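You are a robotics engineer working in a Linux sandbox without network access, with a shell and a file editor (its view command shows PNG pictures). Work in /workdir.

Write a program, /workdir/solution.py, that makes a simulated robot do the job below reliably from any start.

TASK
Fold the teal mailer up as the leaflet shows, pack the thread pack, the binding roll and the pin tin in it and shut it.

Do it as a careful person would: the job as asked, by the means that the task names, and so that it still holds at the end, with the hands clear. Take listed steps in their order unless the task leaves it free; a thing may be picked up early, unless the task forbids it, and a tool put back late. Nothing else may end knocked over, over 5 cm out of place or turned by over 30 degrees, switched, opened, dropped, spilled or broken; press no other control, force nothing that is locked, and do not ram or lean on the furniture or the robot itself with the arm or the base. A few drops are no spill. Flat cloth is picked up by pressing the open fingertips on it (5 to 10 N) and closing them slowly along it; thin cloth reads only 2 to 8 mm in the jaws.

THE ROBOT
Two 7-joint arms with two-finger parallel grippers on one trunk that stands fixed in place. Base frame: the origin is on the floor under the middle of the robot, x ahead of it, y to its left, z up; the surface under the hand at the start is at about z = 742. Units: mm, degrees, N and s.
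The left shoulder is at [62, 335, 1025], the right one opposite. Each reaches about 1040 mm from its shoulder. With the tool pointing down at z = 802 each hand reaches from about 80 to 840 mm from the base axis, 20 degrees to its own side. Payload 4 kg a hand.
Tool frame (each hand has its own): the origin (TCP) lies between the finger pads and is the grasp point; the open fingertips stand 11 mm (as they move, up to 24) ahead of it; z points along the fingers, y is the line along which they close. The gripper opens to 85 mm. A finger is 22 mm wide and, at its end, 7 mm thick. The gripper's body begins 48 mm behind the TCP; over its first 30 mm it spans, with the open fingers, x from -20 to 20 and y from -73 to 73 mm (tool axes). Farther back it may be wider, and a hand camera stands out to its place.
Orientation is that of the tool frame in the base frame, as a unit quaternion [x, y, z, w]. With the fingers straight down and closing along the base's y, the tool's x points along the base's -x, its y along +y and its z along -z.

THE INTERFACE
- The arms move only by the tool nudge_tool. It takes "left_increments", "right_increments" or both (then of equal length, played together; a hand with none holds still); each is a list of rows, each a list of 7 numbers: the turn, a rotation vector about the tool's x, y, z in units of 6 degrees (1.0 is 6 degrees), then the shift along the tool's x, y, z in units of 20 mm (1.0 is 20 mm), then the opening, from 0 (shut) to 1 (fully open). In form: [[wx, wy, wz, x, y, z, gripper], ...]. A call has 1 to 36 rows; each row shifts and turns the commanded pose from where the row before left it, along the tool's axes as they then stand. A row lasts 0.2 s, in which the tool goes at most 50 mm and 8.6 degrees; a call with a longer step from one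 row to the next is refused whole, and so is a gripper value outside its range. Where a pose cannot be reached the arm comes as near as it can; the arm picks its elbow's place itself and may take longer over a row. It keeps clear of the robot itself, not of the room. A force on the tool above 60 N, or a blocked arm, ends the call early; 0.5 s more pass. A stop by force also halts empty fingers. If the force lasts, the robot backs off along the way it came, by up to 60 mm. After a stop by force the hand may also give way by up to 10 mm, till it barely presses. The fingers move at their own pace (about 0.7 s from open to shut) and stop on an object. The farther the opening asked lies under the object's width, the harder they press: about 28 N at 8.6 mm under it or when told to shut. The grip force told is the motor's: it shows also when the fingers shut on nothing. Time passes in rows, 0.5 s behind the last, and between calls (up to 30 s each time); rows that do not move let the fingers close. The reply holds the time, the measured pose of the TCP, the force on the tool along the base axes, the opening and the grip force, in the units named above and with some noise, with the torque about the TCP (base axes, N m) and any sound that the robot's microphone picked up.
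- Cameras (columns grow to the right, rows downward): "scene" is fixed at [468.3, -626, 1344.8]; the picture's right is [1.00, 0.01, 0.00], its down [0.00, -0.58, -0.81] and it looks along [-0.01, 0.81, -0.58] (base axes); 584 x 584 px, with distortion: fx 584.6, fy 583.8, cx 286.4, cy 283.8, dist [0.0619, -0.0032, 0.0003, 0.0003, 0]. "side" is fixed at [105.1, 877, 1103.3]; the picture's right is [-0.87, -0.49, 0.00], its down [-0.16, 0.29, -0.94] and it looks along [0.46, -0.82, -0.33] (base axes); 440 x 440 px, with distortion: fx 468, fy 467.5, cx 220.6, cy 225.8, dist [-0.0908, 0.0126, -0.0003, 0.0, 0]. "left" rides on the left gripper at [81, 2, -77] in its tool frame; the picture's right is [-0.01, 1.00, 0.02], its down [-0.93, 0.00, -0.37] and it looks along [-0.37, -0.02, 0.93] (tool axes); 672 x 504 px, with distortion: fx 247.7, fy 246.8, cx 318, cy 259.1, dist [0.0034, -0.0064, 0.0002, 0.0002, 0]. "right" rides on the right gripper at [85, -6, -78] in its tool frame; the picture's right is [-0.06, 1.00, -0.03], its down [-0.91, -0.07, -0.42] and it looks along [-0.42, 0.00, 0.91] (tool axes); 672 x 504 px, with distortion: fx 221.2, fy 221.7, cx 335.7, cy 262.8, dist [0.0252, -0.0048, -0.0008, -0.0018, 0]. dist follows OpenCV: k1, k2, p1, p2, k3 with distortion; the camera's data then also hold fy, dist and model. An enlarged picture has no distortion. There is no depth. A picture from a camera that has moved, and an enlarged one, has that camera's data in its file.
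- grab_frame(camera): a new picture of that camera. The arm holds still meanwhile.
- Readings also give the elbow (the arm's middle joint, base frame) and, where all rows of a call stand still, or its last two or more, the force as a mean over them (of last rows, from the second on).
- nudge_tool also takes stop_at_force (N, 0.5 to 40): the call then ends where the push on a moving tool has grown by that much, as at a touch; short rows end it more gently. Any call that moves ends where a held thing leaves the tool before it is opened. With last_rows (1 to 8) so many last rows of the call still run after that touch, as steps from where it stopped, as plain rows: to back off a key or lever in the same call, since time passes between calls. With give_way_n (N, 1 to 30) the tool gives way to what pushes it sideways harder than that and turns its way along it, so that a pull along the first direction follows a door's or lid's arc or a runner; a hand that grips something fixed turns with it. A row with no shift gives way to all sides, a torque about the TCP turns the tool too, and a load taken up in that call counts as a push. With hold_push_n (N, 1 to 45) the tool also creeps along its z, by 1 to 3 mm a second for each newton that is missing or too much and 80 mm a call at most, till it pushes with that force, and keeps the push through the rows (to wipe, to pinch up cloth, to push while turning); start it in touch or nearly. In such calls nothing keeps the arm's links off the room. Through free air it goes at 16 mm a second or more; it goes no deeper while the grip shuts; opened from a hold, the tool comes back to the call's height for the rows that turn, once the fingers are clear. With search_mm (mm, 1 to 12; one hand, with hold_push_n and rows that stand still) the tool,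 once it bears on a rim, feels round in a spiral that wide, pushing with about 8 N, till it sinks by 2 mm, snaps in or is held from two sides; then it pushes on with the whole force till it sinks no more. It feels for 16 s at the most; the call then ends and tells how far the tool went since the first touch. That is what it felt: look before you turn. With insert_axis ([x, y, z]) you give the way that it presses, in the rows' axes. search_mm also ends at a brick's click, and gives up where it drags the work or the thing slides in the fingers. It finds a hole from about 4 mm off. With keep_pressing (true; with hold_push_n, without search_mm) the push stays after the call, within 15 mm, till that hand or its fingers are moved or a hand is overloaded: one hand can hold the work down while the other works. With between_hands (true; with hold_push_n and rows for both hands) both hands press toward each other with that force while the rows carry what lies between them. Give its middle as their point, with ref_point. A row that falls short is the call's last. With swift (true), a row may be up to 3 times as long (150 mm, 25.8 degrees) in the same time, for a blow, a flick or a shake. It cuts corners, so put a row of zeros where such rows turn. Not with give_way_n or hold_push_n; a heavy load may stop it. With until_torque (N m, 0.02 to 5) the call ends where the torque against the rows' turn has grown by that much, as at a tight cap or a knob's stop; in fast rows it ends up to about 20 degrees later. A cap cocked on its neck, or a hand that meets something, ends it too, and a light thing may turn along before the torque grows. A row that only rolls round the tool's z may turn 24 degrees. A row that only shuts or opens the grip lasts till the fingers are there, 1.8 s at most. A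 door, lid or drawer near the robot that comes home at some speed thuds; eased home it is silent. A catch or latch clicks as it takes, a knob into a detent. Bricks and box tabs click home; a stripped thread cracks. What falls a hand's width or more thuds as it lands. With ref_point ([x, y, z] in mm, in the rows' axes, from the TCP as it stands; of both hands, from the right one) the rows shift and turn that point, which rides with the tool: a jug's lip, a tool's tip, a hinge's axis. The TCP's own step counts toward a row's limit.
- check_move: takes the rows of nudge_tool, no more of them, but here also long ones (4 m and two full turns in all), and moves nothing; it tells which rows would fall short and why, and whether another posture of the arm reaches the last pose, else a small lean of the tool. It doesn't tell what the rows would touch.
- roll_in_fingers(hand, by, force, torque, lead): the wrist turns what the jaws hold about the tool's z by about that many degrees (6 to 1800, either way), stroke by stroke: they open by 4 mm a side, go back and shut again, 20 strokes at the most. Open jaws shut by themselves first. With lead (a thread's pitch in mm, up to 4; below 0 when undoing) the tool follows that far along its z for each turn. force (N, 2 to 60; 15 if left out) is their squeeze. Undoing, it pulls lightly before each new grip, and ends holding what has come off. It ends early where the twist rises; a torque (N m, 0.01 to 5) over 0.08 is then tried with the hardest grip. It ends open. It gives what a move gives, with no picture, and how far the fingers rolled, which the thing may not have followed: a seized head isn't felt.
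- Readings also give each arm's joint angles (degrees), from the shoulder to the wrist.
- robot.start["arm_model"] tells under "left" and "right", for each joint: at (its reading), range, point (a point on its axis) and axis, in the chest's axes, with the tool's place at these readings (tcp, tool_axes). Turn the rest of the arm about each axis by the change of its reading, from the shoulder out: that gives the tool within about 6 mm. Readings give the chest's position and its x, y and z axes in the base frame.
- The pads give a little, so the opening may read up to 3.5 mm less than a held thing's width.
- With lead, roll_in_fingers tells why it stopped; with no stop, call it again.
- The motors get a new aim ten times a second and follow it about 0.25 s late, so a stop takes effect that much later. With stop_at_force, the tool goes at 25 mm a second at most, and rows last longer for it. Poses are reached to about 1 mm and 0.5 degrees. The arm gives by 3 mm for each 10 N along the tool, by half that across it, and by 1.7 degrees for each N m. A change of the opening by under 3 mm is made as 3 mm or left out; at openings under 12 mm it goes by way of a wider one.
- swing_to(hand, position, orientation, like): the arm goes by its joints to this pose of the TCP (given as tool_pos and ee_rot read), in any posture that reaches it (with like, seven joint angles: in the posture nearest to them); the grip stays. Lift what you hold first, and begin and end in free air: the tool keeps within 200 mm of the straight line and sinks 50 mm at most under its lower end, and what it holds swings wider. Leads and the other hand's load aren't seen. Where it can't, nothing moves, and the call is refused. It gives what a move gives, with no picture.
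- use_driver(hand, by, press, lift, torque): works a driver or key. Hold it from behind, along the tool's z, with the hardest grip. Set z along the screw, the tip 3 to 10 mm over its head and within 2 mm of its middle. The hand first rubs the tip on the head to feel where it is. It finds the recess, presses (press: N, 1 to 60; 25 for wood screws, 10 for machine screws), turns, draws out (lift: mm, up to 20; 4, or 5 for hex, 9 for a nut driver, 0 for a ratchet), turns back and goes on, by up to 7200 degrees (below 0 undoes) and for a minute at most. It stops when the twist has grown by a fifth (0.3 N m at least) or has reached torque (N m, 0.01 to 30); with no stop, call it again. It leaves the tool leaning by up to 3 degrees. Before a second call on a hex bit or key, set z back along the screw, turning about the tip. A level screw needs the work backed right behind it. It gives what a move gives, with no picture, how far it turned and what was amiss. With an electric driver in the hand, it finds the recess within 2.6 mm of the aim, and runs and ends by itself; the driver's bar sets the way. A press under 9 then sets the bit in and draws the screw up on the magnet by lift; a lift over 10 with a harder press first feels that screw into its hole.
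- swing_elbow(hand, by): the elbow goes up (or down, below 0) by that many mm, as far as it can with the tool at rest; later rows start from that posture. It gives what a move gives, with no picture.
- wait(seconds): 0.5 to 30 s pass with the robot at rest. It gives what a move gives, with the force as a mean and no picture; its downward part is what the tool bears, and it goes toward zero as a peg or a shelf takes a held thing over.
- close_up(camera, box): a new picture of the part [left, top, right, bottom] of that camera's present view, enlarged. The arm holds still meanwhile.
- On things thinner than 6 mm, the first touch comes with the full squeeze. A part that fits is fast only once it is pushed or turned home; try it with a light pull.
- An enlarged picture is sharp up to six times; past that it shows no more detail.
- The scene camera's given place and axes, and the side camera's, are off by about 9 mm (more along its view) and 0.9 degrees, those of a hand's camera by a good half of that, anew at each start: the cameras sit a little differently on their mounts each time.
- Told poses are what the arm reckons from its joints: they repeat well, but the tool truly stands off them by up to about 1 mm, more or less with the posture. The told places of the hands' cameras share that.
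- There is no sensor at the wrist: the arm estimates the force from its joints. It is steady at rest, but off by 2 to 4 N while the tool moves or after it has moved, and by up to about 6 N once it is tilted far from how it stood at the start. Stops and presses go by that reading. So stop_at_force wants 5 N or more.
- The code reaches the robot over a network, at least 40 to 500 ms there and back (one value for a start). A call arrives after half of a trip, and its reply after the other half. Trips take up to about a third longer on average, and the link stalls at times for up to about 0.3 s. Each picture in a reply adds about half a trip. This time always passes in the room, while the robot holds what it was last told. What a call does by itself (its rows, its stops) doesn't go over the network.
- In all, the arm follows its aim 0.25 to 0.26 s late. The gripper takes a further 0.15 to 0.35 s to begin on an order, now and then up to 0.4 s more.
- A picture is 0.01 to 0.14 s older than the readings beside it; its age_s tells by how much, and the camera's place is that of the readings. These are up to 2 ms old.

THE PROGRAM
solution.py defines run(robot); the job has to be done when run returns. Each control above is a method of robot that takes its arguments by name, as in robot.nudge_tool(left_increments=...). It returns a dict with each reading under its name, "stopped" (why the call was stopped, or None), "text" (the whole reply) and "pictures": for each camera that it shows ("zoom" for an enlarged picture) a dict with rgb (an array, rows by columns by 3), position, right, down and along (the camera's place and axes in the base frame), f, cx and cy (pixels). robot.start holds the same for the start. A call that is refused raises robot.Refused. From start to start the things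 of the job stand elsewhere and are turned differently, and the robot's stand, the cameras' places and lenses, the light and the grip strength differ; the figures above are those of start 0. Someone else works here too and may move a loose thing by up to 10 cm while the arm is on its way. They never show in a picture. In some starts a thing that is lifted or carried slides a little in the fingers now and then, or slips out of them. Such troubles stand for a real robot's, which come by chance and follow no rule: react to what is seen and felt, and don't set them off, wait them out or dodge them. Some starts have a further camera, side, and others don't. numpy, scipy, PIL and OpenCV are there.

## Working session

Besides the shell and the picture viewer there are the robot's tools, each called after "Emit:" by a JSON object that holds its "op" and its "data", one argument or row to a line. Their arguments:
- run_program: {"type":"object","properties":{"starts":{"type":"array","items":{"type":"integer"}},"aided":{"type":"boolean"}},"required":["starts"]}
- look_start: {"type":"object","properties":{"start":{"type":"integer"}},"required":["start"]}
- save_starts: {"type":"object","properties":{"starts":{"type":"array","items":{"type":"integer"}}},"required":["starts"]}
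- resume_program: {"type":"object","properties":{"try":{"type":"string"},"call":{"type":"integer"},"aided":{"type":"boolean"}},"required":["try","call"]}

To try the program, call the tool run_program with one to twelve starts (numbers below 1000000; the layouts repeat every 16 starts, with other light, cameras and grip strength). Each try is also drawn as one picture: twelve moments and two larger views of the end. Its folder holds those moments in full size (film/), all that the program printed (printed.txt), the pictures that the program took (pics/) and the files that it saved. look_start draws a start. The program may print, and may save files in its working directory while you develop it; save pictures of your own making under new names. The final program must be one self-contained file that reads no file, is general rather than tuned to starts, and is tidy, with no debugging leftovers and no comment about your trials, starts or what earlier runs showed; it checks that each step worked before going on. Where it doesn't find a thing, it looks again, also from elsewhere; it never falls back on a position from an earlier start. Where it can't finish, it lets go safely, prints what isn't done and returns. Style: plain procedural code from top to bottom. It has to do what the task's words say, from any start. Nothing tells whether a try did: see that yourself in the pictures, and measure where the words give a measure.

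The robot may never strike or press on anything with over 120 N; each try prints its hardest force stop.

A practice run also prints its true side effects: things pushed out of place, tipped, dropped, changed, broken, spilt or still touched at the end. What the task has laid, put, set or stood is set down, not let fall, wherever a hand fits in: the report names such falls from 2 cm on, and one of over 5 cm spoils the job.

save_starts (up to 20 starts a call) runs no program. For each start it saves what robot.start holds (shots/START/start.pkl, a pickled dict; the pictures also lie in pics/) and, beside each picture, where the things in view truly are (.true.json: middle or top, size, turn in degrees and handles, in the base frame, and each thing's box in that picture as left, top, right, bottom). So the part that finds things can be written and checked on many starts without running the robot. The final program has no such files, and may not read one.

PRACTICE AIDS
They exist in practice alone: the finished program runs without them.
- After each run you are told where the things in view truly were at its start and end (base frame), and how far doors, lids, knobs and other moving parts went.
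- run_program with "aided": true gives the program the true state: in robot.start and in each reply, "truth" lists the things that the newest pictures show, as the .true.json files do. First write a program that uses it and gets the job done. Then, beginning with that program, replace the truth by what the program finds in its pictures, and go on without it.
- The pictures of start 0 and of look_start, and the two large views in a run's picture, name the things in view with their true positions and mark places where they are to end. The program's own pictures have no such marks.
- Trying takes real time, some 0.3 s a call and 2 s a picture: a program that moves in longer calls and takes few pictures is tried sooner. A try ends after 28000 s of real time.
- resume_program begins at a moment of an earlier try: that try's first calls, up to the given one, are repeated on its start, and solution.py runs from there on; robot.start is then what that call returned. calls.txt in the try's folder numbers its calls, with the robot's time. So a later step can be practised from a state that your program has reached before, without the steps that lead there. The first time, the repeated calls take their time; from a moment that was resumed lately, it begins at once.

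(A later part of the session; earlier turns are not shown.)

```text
truly, parts that move: teal mailer back wall turns from 90 (shut) to 0 (open) degrees: -0 at the start, -0 to 141.8 on the way, 90.8 at the end; teal mailer left back ear turns from 90 (shut) to 0 (open) degrees: 0 at the start, -6.9 to 166 on the way, 89.5 at the end; teal mailer lid turns from 90 (shut) to 0 (open) degrees: -0 at the start, -2 to 91.5 on the way, 91.5 at the end; teal mailer left outer wall turns from 90 (shut) to 0 (open) degrees: -0 at the start, -0 to 90.6 on the way, 89.5 at the end; teal mailer left lid wing turns from 90 (shut) to 0 (open) degrees: 0 at the start, 0 to 164.2 on the way, 89 at the end; teal mailer right inner wall turns from 90 (shut) to 0 (open) degrees: 0 at the start, 0 to 109.8 on the way, 92.4 at the end; teal mailer left wall top turns from 90 (shut) to 0 (open) degrees: 0 at the start, 0 to 98 on the way, 86.1 at the end; teal mailer right back ear turns from 90 (shut) to 0 (open) degrees: 0 at the start, -7.1 to 168 on the way, 89.5 at the end
The mailer is folded, packed and shut.

start 1029: the program ran to its end; ended at 791 s after 434 calls; force stops 0; side effects: none; picture: runs/055_start1029/film.png
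truly, at the start (base frame, mm): teal mailer middle [504.0, 264.0, 741.0], turned -95.0 degrees; thread pack middle [571.0, -193.0, 757.0], turned 55.0 degrees; teal mailer inside top [508.0, 264.0, 742.0], turned -95.0 degrees; binding roll middle [632.0, -238.0, 759.0], turned -116.0 degrees; pin tin middle [504.0, -144.0, 753.0], turned -132.0 degrees; teal mailer front wall middle [416.0, 272.0, 741.0], turned to 0.0 degrees (shut 90.0, open 0.0); teal mailer right outer wall middle [492.0, 137.0, 741.0], turned to -0.0 degrees (shut 90.0, open 0.0); teal mailer back wall middle [592.0, 256.0, 741.0], turned to -0.0 degrees (shut 90.0, open 0.0); teal mailer right front ear middle [406.0, 151.0, 741.0], turned to -0.0 degrees (shut 90.0, open 0.0); teal mailer right wall top middle [490.0, 104.0, 741.0], turned to 0.0 degrees (shut 90.0, open 0.0); teal mailer right back ear middle [580.0, 136.0, 741.0], turned to 0.0 degrees (shut 90.0, open 0.0); teal mailer left outer wall middle [515.0, 392.0, 741.0], turned to -0.0 degrees (shut 90.0, open 0.0); teal mailer left front ear middle [427.0, 392.0, 741.0], turned to -0.0 degrees (shut 90.0, open 0.0); teal mailer right inner wall middle [487.0, 72.0, 741.0], turned to 0.0 degrees (shut 90.0, open 0.0); teal mailer left back ear middle [601.0, 377.0, 741.0], turned to 0.0 degrees (shut 90.0, open 0.0); order tray middle [565.0, -187.0, 745.0], turned -142.0 degrees
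truly, at the end (base frame, mm): teal mailer middle [453.0, 221.0, 741.0], turned -79.0 degrees; thread pack middle [449.0, 275.0, 756.0], turned -169.0 degrees; teal mailer inside top [457.0, 221.0, 742.0], turned -79.0 degrees; binding roll middle [447.0, 217.0, 759.0], turned -124.0 degrees; pin tin middle [470.0, 167.0, 752.0], turned 11.0 degrees; teal mailer left wall top middle [434.0, 314.0, 800.0], turned to 83.6 degrees (shut 90.0, open 0.0); teal mailer right wall top middle [472.0, 127.0, 800.0], turned to 86.6 degrees (shut 90.0, open 0.0); teal mailer right front ear middle [440.0, 121.0, 769.0], turned to 89.5 degrees (shut 90.0, open 0.0); teal mailer left outer wall middle [434.0, 317.0, 771.0], turned to 89.6 degrees (shut 90.0, open 0.0); teal mailer left back ear middle [466.0, 320.0, 769.0], turned to 89.5 degrees (shut 90.0, open 0.0); teal mailer right outer wall middle [473.0, 124.0, 771.0], turned to 89.5 degrees (shut 90.0, open 0.0); teal mailer left lid wing middle [436.0, 306.0, 776.0], turned to 89.0 degrees (shut 90.0, open 0.0); teal mailer left inner wall middle [435.0, 310.0, 772.0], turned to 95.7 degrees (shut 90.0, open 0.0); teal mailer right lid wing middle [471.0, 135.0, 776.0], turned to 89.0 degrees (shut 90.0, open 0.0); teal mailer right inner wall middle [471.0, 131.0, 771.0], turned to 92.7 degrees (shut 90.0, open 0.0); teal mailer left front ear middle [402.0, 307.0, 769.0], turned to 89.5 degrees (shut 90.0, open 0.0)
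truly, parts that move: teal mailer front wall turns from 90 (shut) to 0 (open) degrees: 0 at the start, 0 to 140.7 on the way, 89.3 at the end; teal mailer right outer wall turns from 90 (shut) to 0 (open) degrees: -0 at the start, -0.1 to 90.4 on the way, 89.5 at the end; teal mailer back wall turns from 90 (shut) to 0 (open) degrees: -0 at the start, -0 to 141.1 on the way, 91 at the end; teal mailer right front ear turns from 90 (shut) to 0 (open) degrees: -0 at the start, -5.5 to 165.4 on the way, 89.5 at the end; teal mailer right wall top turns from 90 (shut) to 0 (open) degrees: 0 at the start, -0.2 to 99.5 on the way, 86.6 at the end; teal mailer right back ear turns from 90 (shut) to 0 (open) degrees: 0 at the start, -6.2 to 170.7 on the way, 89.5 at the end; teal mailer left outer wall turns from 90 (shut) to 0 (open) degrees: -0 at the start, -0 to 90.4 on the way, 89.6 at the end; teal mailer left front ear turns from 90 (shut) to 0 (open) degrees: -0 at the start, -0.7 to 169.4 on the way, 89.5 at the end
The mailer is folded, packed and shut.
```

```bash
cd /workdir && cmp solution.py sol_055.py && echo same && ls runs | tail -30 && ls runs/055_start1024 && cat runs/055_start1024/printed.txt && wc -l solution.py src/*
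```

```text
same
048_start175
049_start173
050_start173
051_start173
052_start173
053_start166
054_start194
054_start195
054_start196
054_start197
054_start198
054_start203
054_start204
054_start205
054_start206
054_start207
054_start208
054_start209
055_start1009
055_start1010
055_start1015
055_start1016
055_start1017
055_start1018
055_start1021
055_start1022
055_start1024
055_start1027
055_start1028
055_start1029
calls.txt
film
film.png
pics
printed.txt
solution.py
Trying again: the inner wall does not close up
Trying again: the inner wall does not close up
Trying again: the inner wall does not roll in
Trying again: the inner wall does not close up
Trying again: the inner wall does not close up
Stopped: it did not hold after 5 tries. Not done: fold the left side, press the left tabs home, fold the right side, press the right tabs home, pack the pin tin, pack the thread pack, pack the binding roll, fold the right wing, fold the left wing, fold the tuck flap, shut the lid, press the lid home.
  1485 solution.py
   275 src/a_head.py
    78 src/b0_model.py
   330 src/b1_see.py
    77 src/b2_things.py
   372 src/c_fold.py
   140 src/d_pack.py
   118 src/e_lid.py
    95 src/f_main.py
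  2970 total
```

```bash
cd /workdir && cat src/c_fold.py
```

```text
# ---------------------------------------------------------------- holding the mailer

def press_down(hand, spot, turn, depth, height):
    """Pin the board to the table with both open fingertips, coming from `height` above it."""
    touch = tips_at((*spot, 2 * HALF + finger_extent(turn, Z)), turn, 85)
    along = turn.apply(Z)
    inward = -Z - 0.45 * along[2] * along * vec(1, 1, 0)  # the arm gives most along the tool
    travel(**{hand: [shifted(touch, height * Z), shifted(touch, 10 * Z)]})
    free, job.holder = push_on(hand), hand
    move(step=5, **{hand: [touch, shifted(touch, depth * inward)]})
    if push_on(hand) - free < 10:
        raise Trouble('the board is not pinned down')


def lift_off(hand, height):
    move(**{hand: [shifted(job.told[hand], about(Z, -box.yaw).apply(measured(hand)[0] - job.told[hand][0]) + up * Z)
                   for up in (0, 8, height)]})


def press_on(hand, spot, turn, force):
    """Press on the top of the box with the shut fingertips, and tell at what height they bore on it."""
    travel(**{hand: [tips_at((*spot, z), turn) for z in (120, 100, 85, 72)]})
    free = push_on(hand)
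    for z in np.arange(64, 49, -2.5):
        move(step=5, **{hand: [tips_at((*spot, z), turn)]})
        if push_on(hand) - free > force:
            break
    height = z + (measured(hand)[0] - job.told[hand][0])[2] - finger_extent(turn, Z)
    lift_off(hand, 50)
    return height


def pinch_board(hand, waypoint, opening, what):
    """Bring the open jaws round a single panel and shut them on it."""
    job.holder = hand
    move(**{hand: [shifted(waypoint, width=opening)] + [shifted(waypoint, width=0)] * 3})
    if not 1 < job.readings[hand + '_width'] < 7:
        raise Trouble(f'the {what} is not in the jaws')


def front_grip(hand, height=29, width=0, lean=0):
    """The waypoint with the front wall between the pads; the wall leans outward by `lean`."""
    return tips_at((-59 - height * sin(lean), SIDE[hand] * 62, HALF + height * cos(lean)),
                   attitude(hand, -lean, lean_to_reach(hand, (-110, SIDE[hand] * 62, 105)), 90), width)


def grip_front_wall(hand, lean=0):
    travel(**{hand: [front_grip(hand, 105, 60, lean)]})
    pinch_board(hand, front_grip(hand, lean=lean), 60, 'front wall')


def release_front_wall(hand, lean=0):
    set_jaws(hand, 50)
    move(**{hand: [front_grip(hand, 90, 50, lean)]})


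# ---------------------------------------------------------------- front and back wall

def on_wall(angle, inset=14):
    """Where, out from its crease and up, a fingertip bears on a wall that stands at `angle`."""
    if angle < 90:
        return 59.5 * cos(angle) + HALF * sin(angle), HALF + 59.5 * sin(angle) - inset
    return (59.5 - inset) * cos(angle) + HALF * sin(angle), HALF + (59.5 - inset) * sin(angle) - HALF * cos(angle)


def front_pad(out, up, width):
    return tips_at((-59 - out, -50, up), attitude('right', -6, 0, 90), width, pad=-U)


def pin_behind(spot, lean, depth):
    """Pin the blank with the left hand, leaning toward the lid and swung so that its arm passes by the right one."""
    turn = about(Z, max(0, bearing(box.origin - SHOULDER['left']) + 28 - box.yaw)) * attitude('left', lean, 0, 0)
    above = tips_at((*spot, 120), turn, 85)
    for waypoint in (between(job.told['left'], above, 0.6), above):
        travel(left=[waypoint])
        set_elbow('left', ELBOW_HEIGHT['left'] - 30)  # it rises on the way
    press_down('left', spot, turn, depth, 60)
    check_place()


def table_in_front():
    """Feel whether the table reaches far enough beyond the front wall's edge for a fingertip to stand on."""
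    travel(right=[front_pad(77, 80, 0), front_pad(77, 10, 0)])
    found = feel_toward('right', front_pad(77, -10, 0), 6) > 5
    travel(right=[front_pad(77, 80, 0), lookout('right')])
    return found


def draw_blank_back():
    """Slide the flat blank away from the table's edge."""
    pin_behind((14, -30), 32, 18)
    before = measured('left')[0]
    move(step=6, left=[shifted(job.told['left'], 28 * U)])
    box.origin[:2] += (measured('left')[0] - before)[:2]
    lift_off('left', 90)
    find_mailer([])
    job.work_place = choose_work_place()


def start_front_wall(attempt):
    """Push a pad against the edge of the flat front wall and lift it by that edge."""
    for _ in range(4):
        if table_in_front():
            break
        draw_blank_back()
    else:
        raise Trouble('there is no table to be felt in front of the blank')
    pin_behind((14, -30), 32, 18)
    travel(right=[front_pad(67.5, 80, 51), front_pad(67.5, 12, 51)])
    free, down = push_on('right', -U), 7 + attempt % 2
    move(right=[front_pad(67.5, 4, 51)] + [front_pad(out, -down, 51) for out in (66.5, 60.5, 54)])
    for push in range(12, 25, 3):
        move(right=[front_pad(59.5 - push, -down, 51)])
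        if push_on('right', -U) - free > 11.5 + attempt:
            break
    path = [(59.5 * cos(a) - np.interp(a, [20, 60], [push, push / 2]), 59.5 * sin(a) - np.interp(a, [0, 45], [0, 4]))
            for a in (0, 4, 8, 12, 16, 22, 30, 38, 46, 54, 62)]
    move(right=[front_pad(out, up, 51) for out, up in path + [(36, 47), (52, 32), (68, 20), (72, 70)]])
    lift_off('left', 90)


def fold_front_wall(attempt):
    """Fold the front wall far over, so that it springs back to nearly upright."""
    pin_behind((120, -25), 25, 14)
    first = np.clip(box.fold['front'] - 6, 22, 60)
    angles = np.r_[np.arange(first, 155, 10), 165 + 2 * attempt]
    path = [front_pad(*on_wall(a, np.interp(a, [15, 60, 90], [13, 11, 14])), 34) for a in angles]
    travel(right=[shifted(path[0], (-10, 0, 70)), shifted(path[0], (-10, 0, 2))])
    move(right=path)
    move(right=[front_pad(*on_wall(a), 34) for a in np.linspace(160, 60, 8)] + [front_pad(32, 90, 34)])
    lift_off('left', 90)


def under_wing(angle, slews, v=92, lift=0):
    """The left jaw round the left wing, with the lid at `angle`.

    `slews` swing the hand toward the lid's end: so far with the lid flat, and so far with it folded over.
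    """
    normal = vec(-sin(angle), 0, cos(angle))
    slew = np.interp(angle, [20, 120], slews)
    along = -vec(sin(62) * sin(slew), sin(62) * cos(slew), cos(62))
    point = vec(59 + 118 * cos(angle), v, 118 * sin(angle)) + (lift + np.interp(angle, [0, 30], [9, 0])) * normal
    return tips_at(point, pointing(along, np.cross(normal, along)), 54, pad=-normal)


def pin_right_flap():
    turns = [about(Z, slew) * attitude('right', 0, out, 90) for out in (35, 27) for slew in (0, 10, 20, 28)]
    turn = easiest('right', turns, lambda t: [tips_at((0, -190, z), t, 85) for z in (0, 60)])
    travel(right=[tips_at((-20, -190, 110), turn, 85)])
    press_down('right', (0, -190), turn, 15, 60)


def raise_back_wall(attempt):
    """Tip the blank by its front wall, slip a finger under the left wing and swing the lid up by it."""
    low = easiest('left', range(0, -41, -5), lambda s: [under_wing(0, (s, s), 165, 80)])
    slews = easiest('left', [(low, s) for s in range(0, 66, 5)],
                    lambda s: [under_wing(a, s) for a in range(0, 136, 15)])
    grip_front_wall('right', lean=8)
    check_place('front', 'back')
    first, tip = max(0, box.fold['back'] - 12), max(0, 8.5 + 0.5 * attempt - 0.7 * box.fold['back'])
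    travel(left=[under_wing(first, slews, 165, 80), under_wing(first, slews, 160, 40), under_wing(first, slews, 152)])
    tipped = [swung(job.told['right'], (0, -160, 0), U, tip * share) for share in (0.35, 0.6, 1)]
    move(right=tipped)
    move(left=[under_wing(first, slews, 125), under_wing(first, slews)])
    move(right=tipped[::-1])
    release_front_wall('right', lean=8)
    turn = about(Z, -0.6 * max(0, box.yaw)) * attitude('right', -15, lean_to_reach('right', (-95, -20, 120)), 180)
    press_down('right', (-12, -20), turn, 12, 120)
    move(left=[under_wing(a, slews) for a in np.linspace(first + 10, 100, 10)])
    move(left=[under_wing(a, slews) for a in range(85, 24, -10)])
    lift_off('right', 100)
    pin_right_flap()
    move(left=[under_wing(a, slews) for a in range(35, 136, 10)])
    move(left=[under_wing(a, slews) for a in range(125, 50, -10)] + [under_wing(55, slews, 180)])
    lift_off('right', 100)


def behind(out, up, v=40):
    return tips_at((70 + out, v, up), attitude('left', 15, 15, 0))


def can_reach_behind():
    return at_work_place() or strain('left', [behind(110, 110, 215), behind(125, 50, 130)]) == 0


def fold_back_wall(attempt):
    """Fold the back wall far over from behind, so that it springs back to nearly upright."""
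    pin_right_flap()
    check_place()
    approach = [behind(110, 110, 215), behind(125, 50, 130), behind(125, 46)]
    path = [behind(out, 46) for out in (70, 45, 25)]
    path += [behind(*on_wall(a, 13.5)) for a in np.linspace(80, 166 + 2 * attempt, 9)]
    travel(left=approach)
    move(left=path)
    move(left=(approach + path)[::-1])
    lift_off('right', 100)


def slide_mailer(attempt):
    """Slide the mailer by its front wall to the work place."""
    lean = 0 if box.rolled else 8
    grip_front_wall('right', lean)
    check_place('front')
    x, y, yaw = job.work_place
    if 'right' in box.rolled:
        y = BEST_PLACE[1]  # no flap needs room beside the tray any more
    goal = swung(job.told['right'], (0, 0, 0), Z, yaw - box.yaw)
    move(step=15, right=[shifted(goal, to_box(vec(x, y, box.origin[2])))])
    box.origin[:2], box.yaw = (x, y), yaw
    release_front_wall('right', lean)


def choose_work_place(yaw=11):
    """A place where both arms reach all round the mailer and its right flap keeps off the tray.

    It lies within the depth of the flat blank, and so clear of the table's edge and of the leaflet.
    """
    depths = to_base([(u, side * v, 0) for u, v in ((-115, 130), (-55, 220), (282, 72)) for side in (1, -1)])[:, 0]
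    flap_end = about(Z, yaw).apply([(u, -224, 0) for u in range(-60, 61, 30)])[:, :2]
    things = np.array([thing.middle[:2] for thing in job.things.values()])

    def cost(place):
        room = np.linalg.norm((place + flap_end)[:, None] - things, axis=2).min()
        outside = max(0, depths.min() + 65 - place[0], place[0] + 215 - depths.max())
        return np.linalg.norm(place - BEST_PLACE) + 5 * max(0, 125 - room) + 10 * outside

    return (*min((vec(x, y) for x in range(400, 461, 5) for y in range(200, 281, 5)), key=cost), yaw)


def at_work_place():
    return np.linalg.norm(box.origin[:2] - job.work_place[:2]) < 25 and abs(box.yaw - job.work_place[2]) < 6


# ---------------------------------------------------------------- ears and side walls

def on_ear(hand, end, angle):
    """The shut fingertips behind an ear that stands at `angle`; `end` is 1 at the back, -1 at the front."""
    side = SIDE[hand]
    turn = attitude(hand, -5 * end, 48, 180)
    wall = about(end * V, 90 - box.fold['back' if end > 0 else 'front'])
    along, normal = wall.apply([(-end * sin(angle), side * cos(angle), 0), (-end * cos(angle), -side * sin(angle), 0)])
    crease = vec(end * 59, side * 94.6, 0) + wall.apply(17 * Z)
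    u, v, z = crease + 44 * along - (HALF + finger_extent(turn, normal)) * normal
    return tips_at((u, v, max(z, 15)), turn)


def fold_ears(hand, attempt):
    """Fold the two ears of one side far in, while the other hand holds the front wall."""
    side = SIDE[hand]
    grip_front_wall(OTHER[hand])
    check_place('front')
    for end, name in ((1, hand + ' back ear'), (-1, hand + ' front ear')):
        if box.fold[name] > EAR_IN:
            continue
        peak = 169 + 2 * attempt
        turn = attitude(hand, -5 * end, 48, 180)
        travel(**{hand: [tips_at((end * 120, side * 195, 100), turn), tips_at((end * 120, side * 165, 30), turn)]})
        move(**{hand: [on_ear(hand, end, a) for a in np.r_[-42, np.linspace(-15, peak, 14)]]})
        move(**{hand: [on_ear(hand, end, a) for a in np.linspace(peak, 70, 7)]
                + [tips_at((end * 5, side * 160, 60), turn), tips_at((0, side * 190, 100), turn)]})
    release_front_wall(OTHER[hand])


def inner_pad(hand, v, z, out, width=0):
    """The pad that is nearer to the mailer's middle at (v, z) on the hand's own side."""
    return tips_at((0, SIDE[hand] * v, z), attitude(hand, -5, out, 180), width, pad=-SIDE[hand] * V)


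def outer_pad(hand, v, z, out, width):
    return tips_at((0, SIDE[hand] * v, z), attitude(hand, -5, out, 180), width, pad=SIDE[hand] * V)


def raise_side_flap(hand):
    """Bring the outer wall upright and the inner wall over the ears. The other hand holds the front wall."""
    side, holder = SIDE[hand], OTHER[hand]
    angle = box.fold[hand + ' outer']
    if box.fold[hand + ' top'] + box.fold[hand + ' inner'] > 45:
        path = [outer_pad(hand, 98 + 50 * cos(a) + HALF, 50 * sin(a), min(55, 122 - a), 30)
                for a in np.linspace(max(angle, 40) - 15, 90, 6)]
        travel(**{hand: [shifted(path[0], (0, side * 50, 70)), shifted(path[0], (0, side * 30, 15))]})
        move(**{hand: path + [outer_pad(hand, 100, 52, 0, 37)]})
        return
    if angle < 25:
        travel(**{hand: [inner_pad(hand, 240, 90, 48), inner_pad(hand, 235, 31, 48)]})
        tipped = [swung(job.told[holder], (0, -side * 165, 0), U, side * a) for a in (0, 2.5, 5, 7.5)]
        move(**{holder: tipped})
        move(**{hand: [inner_pad(hand, 220, 31, 48), inner_pad(hand, 203, 31, 48)]})
        move(**{holder: tipped[::-1]})
    else:
        travel(**{hand: [inner_pad(hand, 240, 90, 48), inner_pad(hand, 230, 40, 48)]})
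    path = [inner_pad(hand, 98 + (110 - a / 9) * cos(a) + 8 * sin(a), (110 - a / 9) * sin(a),
                      np.interp(a, [50, 90], [48, 12])) for a in range(20, 91, 10)]
    path += [inner_pad(hand, *pose) for pose in ((95, 97, 8, 10), (82, 89, 4, 25), (72, 78, 0, 44), (66, 68, 0, 54))]
    move(**{hand: path})


def on_ears(hand, front, back, above):
    """A fingertip on the slanted edge of each of the hand's ears, with the front and back wall at these angles."""
    fore, aft = (vec(end * (59 - out * sin(a) + up * cos(a)), SIDE[hand] * 97, HALF + out * cos(a) + up * sin(a))
                 for end, a, out, up in ((-1, front, 42, 48.3), (1, back, 36, 51.7)))
    turn = attitude(hand, -bearing((aft - fore)[::2]), 2, 90)
    return tips_at((fore + aft) / 2 + above * Z, turn, np.linalg.norm(aft - fore) - 14)


def square_walls(hand):
    """Draw the front and the back wall upright by their ears; a side wall only rolls over them within a few degrees."""
    move(**{hand: [front_grip(hand, lean=lean) for lean in (4, 8)]})
    release_front_wall(hand, lean=8)
    travel(**{hand: [on_ears(hand, 80, box.fold['back'], 25)]})
    check_place('front', 'back')
    first = vec(box.fold['front'], box.fold['back'])
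    travel(**{hand: [on_ears(hand, *first, 6)] * 2})
    move(**{hand: [on_ears(hand, *first, -8)]})
    move(**{hand: [on_ears(hand, *angles, -8) for angles in np.linspace(first, (86.5, 86), 8)]})


def roll_inner_wall(hand):
    """Wipe the inner wall down with one finger and draw its lower edge to the outer wall."""
    free = push_on(hand)
    move(**{hand: [inner_pad(hand, 66, z, 0, width) for z, width in ((53, 54), (50, 48), (45, 43), (35, 43))]})
    if push_on(hand) - free > 18:
        raise Trouble('the inner wall does not roll in')
    move(**{hand: [inner_pad(hand, 66, 25, 0, 38), inner_pad(hand, 67, 16, 0, 34)]})
    move(**{hand: [inner_pad(hand, 100 - width, z, out, width) for width, z, out in
                   ((30, 13, 0), (27, 12, 0), (24, 12, 1), (21, 12, 2), (18, 12, 4), (15, 12.5, 4), (10.5, 14, 2))]})


def astride(hand, width, inward=0, z=16):
    """The jaws round the double side wall, with the hand leaning `inward` about the middle of its pads."""
    return tips_at((0, SIDE[hand] * (94.6 + 18 * sin(inward)), z - inward / 5), attitude(hand, -5, -inward, 180), width)


def seat_tabs(hand, attempt):
    """Pinch the double wall and lean the shut jaws inward, so that the inner pad drags the tabs into their slots."""
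    holder = OTHER[hand]
    move(**{hand: [astride(hand, 0)] * 3})
    if not 6 < job.readings[hand + '_width'] < 13:
        raise Trouble('the inner wall does not close up')
    set_jaws(holder, max(28, job.told[holder][2]))
    lift_off(holder, 70)
    travel(**{holder: [lookout(holder)]})
    move(**{hand: [astride(hand, 0, inward) for inward in np.linspace(0, 19 + 2 * attempt, 6)]})
    set_jaws(hand, 32)
    travel(**{hand: [astride(hand, 32)]})


def fold_side(hand, attempt):
    """Fold one side wall up, roll it over the ears and set its tabs in their slots."""
    holder, job.clicks = OTHER[hand], 0
    grip_front_wall(holder)
    check_place('front')
    raise_side_flap(hand)
    box.fold.update({hand + ' outer': 90, hand + ' top': 40, hand + ' inner': 45})
    if holder not in box.rolled:
        square_walls(holder)
    roll_inner_wall(hand)
    seat_tabs(hand, attempt)
    may_spring_open = not job.clicks
    if may_spring_open:
        grip_front_wall(holder, lean=2)
    travel(**{hand: [astride(hand, 32, z=90)]})
    if may_spring_open:
        release_front_wall(holder, lean=2)


def press_tabs(hand, attempt):
    """Press on the top of a side wall till its tabs are fully home."""
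    height = press_on(hand, (-5, SIDE[hand] * 92), attitude(hand, -5, 0, 180), 13 + 3 * attempt)
    if job.clicks or height < 63.5:
        job.pressed.add(hand)
```

```bash
cd /workdir && cat src/f_main.py && cat runs/055_start1024/calls.txt | cut -c1-170 | sed -n 1,20p && ls runs/055_start1024/pics | wc -l
```

```text
# ---------------------------------------------------------------- the job

def survey():
    """Find the flat blank, trim the hands' cameras on it, and find the things to pack."""
    box.fold, box.rolled = dict.fromkeys(CREASES, 0.0), set()
    find_blank()
    views = []
    for pose in ((160, 150, 10, 0), (160, 150, 10, 85), (160, 150, 10, 165), (230, 130, 55, 90)):
        travel(**{hand: [lookout(hand, *pose)] for hand in HANDS})
        views += [take_view(hand) for hand in HANDS]
    job.trim = {hand: np.zeros(6) for hand in HANDS}
    if not calibrate(views):
        raise Trouble('the views of the flat mailer do not agree')
    search_table(THINGS)
    job.work_place = choose_work_place()
    find_mailer([])


def is_folded(creases, angle):
    return all(box.fold[crease] > angle for crease in creases)


def is_rolled(hand):
    return hand in box.rolled


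def is_pressed(part):
    return part in job.pressed


def is_shut():
    return is_pressed('lid') and is_folded(['lid'], 77)


def list_steps():
    """The steps in the leaflet's order: name, action, the parts that it may fold, and the test that it is done."""
    steps = [('lift the front wall', start_front_wall, ['front'], partial(is_folded, ['front'], 17)),
             ('fold the front wall', fold_front_wall, ['front'], partial(is_folded, ['front'], 66)),
             ('lift the back wall', raise_back_wall, ['back'], partial(is_folded, ['back'], 48)),
             ('bring the mailer within reach', slide_mailer, ['front'], can_reach_behind),
             ('fold the back wall', fold_back_wall, ['back'], partial(is_folded, ['back'], 66)),
             ('bring the mailer to the work place', slide_mailer, ['front'], at_work_place)]
    for hand in HANDS:
        ears = [hand + ' back ear', hand + ' front ear']
        steps += [(f'fold the {hand} ears', partial(fold_ears, hand), ears, partial(is_folded, ears, EAR_IN))]
    for hand in HANDS:
        walls = ['front', 'back', hand + ' side']
        steps += [(f'fold the {hand} side', partial(fold_side, hand), walls, partial(is_rolled, hand)),
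                  (f'press the {hand} tabs home', partial(press_tabs, hand), [], partial(is_pressed, hand))]
    for name in THINGS:
        steps += [(f'pack the {name}', partial(pack, name), [], partial(is_packed, name))]
    for hand in HANDS[::-1]:
        wing = [hand + ' wing']
        steps += [(f'fold the {hand} wing', partial(fold_wing, hand), wing, partial(is_folded, wing, 86.5))]
    return steps + [('fold the tuck flap', fold_tuck, ['lid', 'tuck'], partial(is_folded, ['tuck'], 36)),
                    ('shut the lid', shut_lid, ['lid', 'tuck'], partial(is_folded, ['lid'], 66)),
                    ('press the lid home', press_lid, ['lid'], is_shut)]


def carry_out(action, moved, is_done):
    """Do a step, look at the mailer, and do it again if it has not worked."""
    for attempt in range(TRIES):
        if is_done():
            return
        try:
            action(attempt)
            clear_hands()
        except Trouble as trouble:
            print('Trying again:', trouble)
            let_go()
            take_posture()
        find_mailer(moved)
    if not is_done():
        raise Trouble(f'it did not hold after {TRIES} tries')


def run(robot):
    job.robot, job.readings, job.clicks = robot, dict(robot.start), 0
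    job.told = {hand: (None, None, 85) for hand in HANDS}
    job.told = {hand: measured(hand) for hand in HANDS}
    job.things, job.packed, job.carrying, job.leeway = {}, set(), False, 0
    job.holder, job.pinch, job.pressed = 'left', 12, set()
    steps = list_steps()
    to_do = [name for name, *_ in steps]
    try:
        survey()
        for name, action, moved, is_done in steps:
            carry_out(action, moved, is_done)
            to_do.remove(name)
    except (Trouble, robot.Refused) as trouble:
        with suppress(robot.Refused):
            let_go()
        print(f'Stopped: {trouble}. Not done: {", ".join(to_do)}.')
    else:
        print('The mailer is folded, packed and shut.')
1 4.1 s swing_to
2 8.5 s swing_to
3 10.4 s nudge_tool
4 11.9 s swing_elbow
5 14.0 s swing_elbow
6 14.3 s grab_frame
7 14.8 s grab_frame
8 18.8 s nudge_tool
9 19.0 s grab_frame
10 19.6 s grab_frame
11 23.1 s nudge_tool
12 23.3 s grab_frame
13 23.9 s grab_frame
14 27.0 s nudge_tool
15 27.3 s grab_frame
16 27.9 s grab_frame
17 31.2 s nudge_tool
18 31.4 s grab_frame
19 32.1 s grab_frame
20 36.0 s nudge_tool
150
```

View /workdir/runs/055_start1024/film.png

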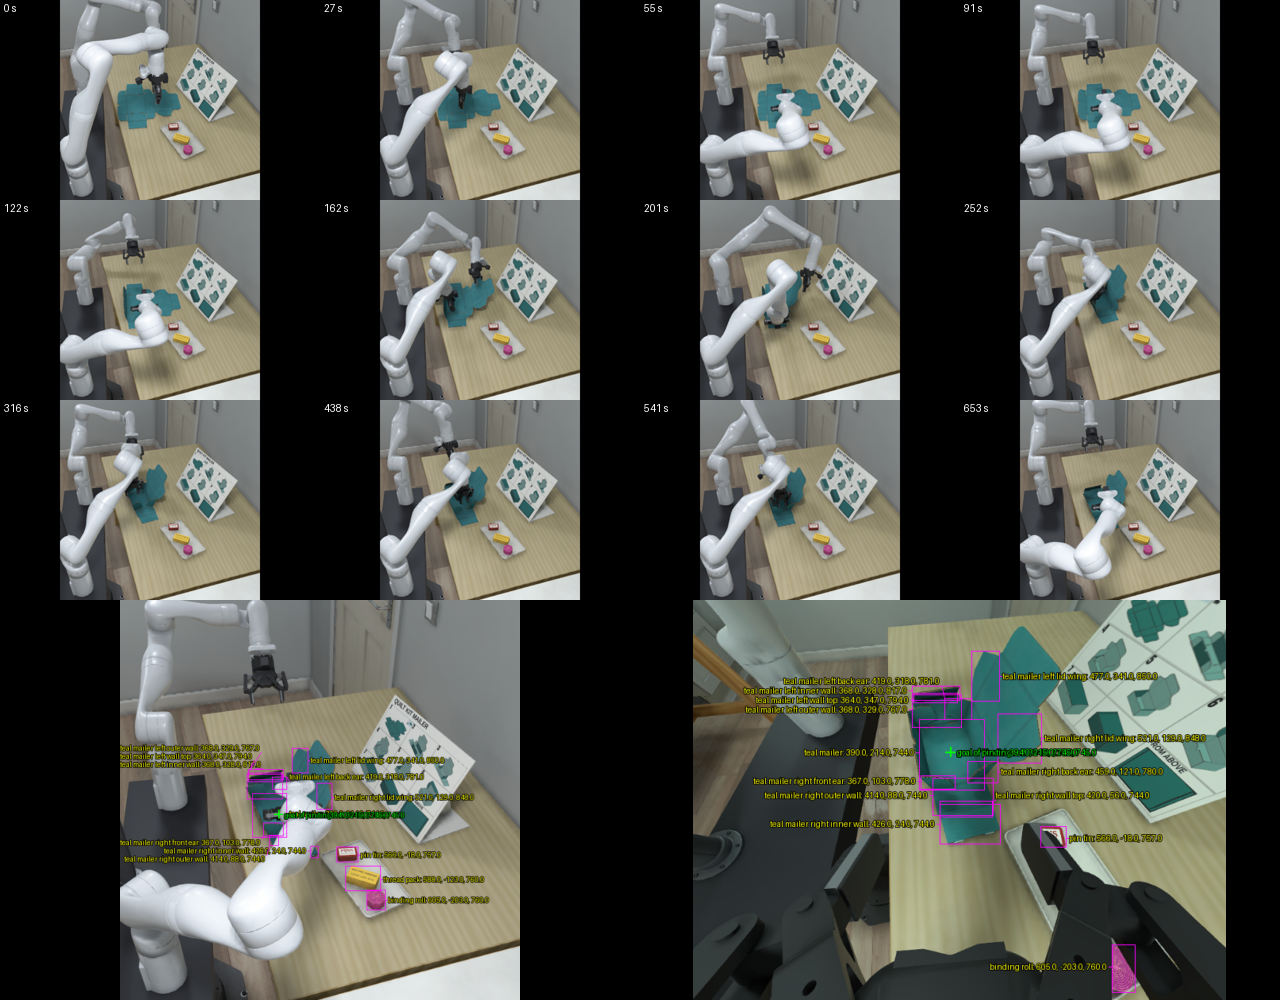

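```bash
cd /workdir && awk '{printf "%s:%s:%s  ", $1,$2,$4} NR%8==0{print ""}' runs/055_start1024/calls.txt | sed -n 16,40p; ls runs/055_start1024/pics | grep png | tr '\n' ' '; cat mk; ls
```

```text
121:234.8:swing_elbow  122:235.7:nudge_tool  123:236.0:grab_frame  124:236.7:grab_frame  125:238.1:nudge_tool  126:240.1:nudge_tool  127:243.3:nudge_tool  128:243.6:grab_frame  
129:244.1:grab_frame  130:248.2:nudge_tool  131:252.2:nudge_tool  132:255.1:nudge_tool  133:257.4:nudge_tool  134:261.4:nudge_tool  135:264.4:nudge_tool  136:266.6:nudge_tool  
137:267.7:nudge_tool  138:270.7:nudge_tool  139:271.7:nudge_tool  140:271.9:grab_frame  141:272.5:grab_frame  142:275.4:nudge_tool  143:277.7:nudge_tool  144:281.1:nudge_tool  
145:281.4:grab_frame  146:281.9:grab_frame  147:286.5:nudge_tool  148:290.6:nudge_tool  149:293.6:nudge_tool  150:295.9:nudge_tool  151:299.9:nudge_tool  152:302.9:nudge_tool  
153:305.0:nudge_tool  154:306.2:nudge_tool  155:309.6:nudge_tool  156:310.6:nudge_tool  157:310.8:grab_frame  158:311.7:grab_frame  159:314.5:nudge_tool  160:316.4:nudge_tool  
161:319.6:nudge_tool  162:319.9:grab_frame  163:320.6:grab_frame  164:324.7:nudge_tool  165:327.0:nudge_tool  166:328.2:nudge_tool  167:329.7:nudge_tool  168:333.7:nudge_tool  
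169:334.9:nudge_tool  170:337.1:nudge_tool  171:338.3:nudge_tool  172:340.4:nudge_tool  173:342.3:nudge_tool  174:343.3:nudge_tool  175:343.6:grab_frame  176:344.3:grab_frame  
177:345.9:nudge_tool  178:346.8:nudge_tool  179:349.6:nudge_tool  180:351.2:nudge_tool  181:352.9:nudge_tool  182:355.9:nudge_tool  183:357.8:nudge_tool  184:364.0:nudge_tool  
185:365.6:nudge_tool  186:366.6:nudge_tool  187:368.4:nudge_tool  188:371.0:nudge_tool  189:372.2:nudge_tool  190:373.8:nudge_tool  191:376.8:swing_to  192:381.0:swing_to  
193:383.6:nudge_tool  194:384.9:swing_elbow  195:388.0:swing_elbow  196:388.3:grab_frame  197:388.9:grab_frame  198:390.6:nudge_tool  199:392.7:nudge_tool  200:395.9:nudge_tool  
201:396.1:grab_frame  202:396.8:grab_frame  203:401.0:nudge_tool  204:404.1:nudge_tool  205:405.3:nudge_tool  206:407.3:nudge_tool  207:409.2:nudge_tool  208:411.3:nudge_tool  
209:411.6:grab_frame  210:412.2:grab_frame  211:415.1:nudge_tool  212:416.1:nudge_tool  213:418.4:nudge_tool  214:420.0:nudge_tool  215:421.7:nudge_tool  216:424.9:nudge_tool  
217:425.9:nudge_tool  218:427.2:nudge_tool  219:434.3:nudge_tool  220:435.6:nudge_tool  221:436.6:nudge_tool  222:438.1:nudge_tool  223:439.9:nudge_tool  224:441.1:nudge_tool  
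225:442.7:nudge_tool  226:445.7:swing_to  227:449.9:swing_to  228:451.8:nudge_tool  229:453.0:swing_elbow  230:456.0:swing_elbow  231:456.3:grab_frame  232:456.9:grab_frame  
233:459.3:nudge_tool  234:460.4:swing_elbow  235:462.6:nudge_tool  236:465.9:nudge_tool  237:466.2:grab_frame  238:466.8:grab_frame  239:470.9:nudge_tool  240:474.0:nudge_tool  
241:475.2:nudge_tool  242:477.2:nudge_tool  243:478.5:nudge_tool  244:480.1:nudge_tool  245:480.3:grab_frame  246:480.9:grab_frame  247:484.0:nudge_tool  248:485.0:nudge_tool  
249:487.4:nudge_tool  250:489.1:nudge_tool  251:491.8:nudge_tool  252:493.0:nudge_tool  253:494.6:nudge_tool  254:496.3:nudge_tool  255:497.5:nudge_tool  256:499.1:nudge_tool  
257:502.1:swing_to  258:506.2:swing_to  259:508.1:nudge_tool  260:509.4:swing_elbow  261:512.4:swing_elbow  262:512.7:grab_frame  263:513.4:grab_frame  264:515.0:nudge_tool  
265:517.1:nudge_tool  266:520.3:nudge_tool  267:520.5:grab_frame  268:521.2:grab_frame  269:525.2:nudge_tool  270:528.4:nudge_tool  271:529.6:nudge_tool  272:531.8:nudge_tool  
273:533.0:nudge_tool  274:534.4:nudge_tool  275:534.6:grab_frame  276:535.3:grab_frame  277:537.4:nudge_tool  278:538.3:nudge_tool  279:541.2:nudge_tool  280:543.0:nudge_tool  
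281:544.7:nudge_tool  282:546.8:nudge_tool  283:548.2:nudge_tool  284:554.4:nudge_tool  285:555.6:nudge_tool  286:556.6:nudge_tool  287:558.2:nudge_tool  288:560.1:nudge_tool  
289:561.6:nudge_tool  290:563.2:nudge_tool  291:566.4:swing_to  292:570.6:swing_to  293:572.5:nudge_tool  294:573.8:swing_elbow  295:577.0:swing_elbow  296:577.2:grab_frame  
297:577.9:grab_frame  298:579.4:nudge_tool  299:581.6:nudge_tool  300:584.7:nudge_tool  301:585.0:grab_frame  302:585.6:grab_frame  303:589.7:nudge_tool  304:592.9:nudge_tool  
305:594.0:nudge_tool  306:596.0:nudge_tool  307:597.2:nudge_tool  308:599.3:nudge_tool  309:599.6:grab_frame  310:600.1:grab_frame  311:603.1:nudge_tool  312:604.2:nudge_tool  
313:606.6:nudge_tool  314:608.1:nudge_tool  315:610.1:nudge_tool  316:612.2:nudge_tool  317:613.6:nudge_tool  318:621.0:nudge_tool  319:622.2:nudge_tool  320:623.2:nudge_tool  
000_left.png 000_right.png 000_scene.png 000_side.png 008_left.png 009_right.png 011_left.png 013_right.png 015_left.png 016_right.png 019_left.png 020_right.png 022_left.png 023_right.png 026_right.png 031_left.png 032_right.png 047_left.png 048_right.png 063_left.png 064_right.png 074_left.png 075_right.png 086_left.png 087_right.png 092_left.png 093_right.png 119_left.png 120_right.png 126_left.png 127_right.png 137_left.png 138_right.png 143_left.png 144_right.png 151_left.png 152_right.png 157_left.png 158_right.png 171_left.png 172_right.png 177_left.png 178_right.png 190_left.png 191_right.png 196_left.png 197_right.png 210_left.png 211_right.png 233_left.png 234_right.png 239_left.png 240_right.png 247_left.png 248_right.png 271_left.png 272_right.png 278_left.png 279_right.png 286_left.png 287_right.png 304_left.png 305_right.png 310_left.png 311_right.png 318_left.png 319_right.png 341_left.png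 342_right.png 346_left.png 347_right.png 354_left.png 355_right.png 377_left.png 378_right.png #!/bin/bash
# mk ['dev code' [extra files]]: builds solution.py; without argument the final program
cat src/*.py > solution.py
if [ -n "$1" ]; then c="$1"; shift; cat dev_truth.py "$@" >> solution.py; printf 'def run(robot):\n    job.robot=robot\n    try:\n        %s\n    except Exception:log(traceback.format_exc())\n' "$c" >> solution.py; fi
python3 -m py_compile solution.py
__pycache__
cam.py
dev_drop.py
dev_fake.py
dev_truth.py
drun
dry.py
e1.py
ed.py
kin.py
last
lg
lib.py
lint.py
loc
loc2
mk
pics
recs.py
rect.py
runs
shots
sim.py
sm
sol_054.py
sol_055.py
solution.py
src
src_035
src_036
src_047
src_048
src_054
src_055
st.py
st_old.py
start0
states
t1.py
t2.out
t2.py
t3.py
t4.py
t5.py
t6.py
tr.py
u.py
vt.py
x1.py
x2.py
```

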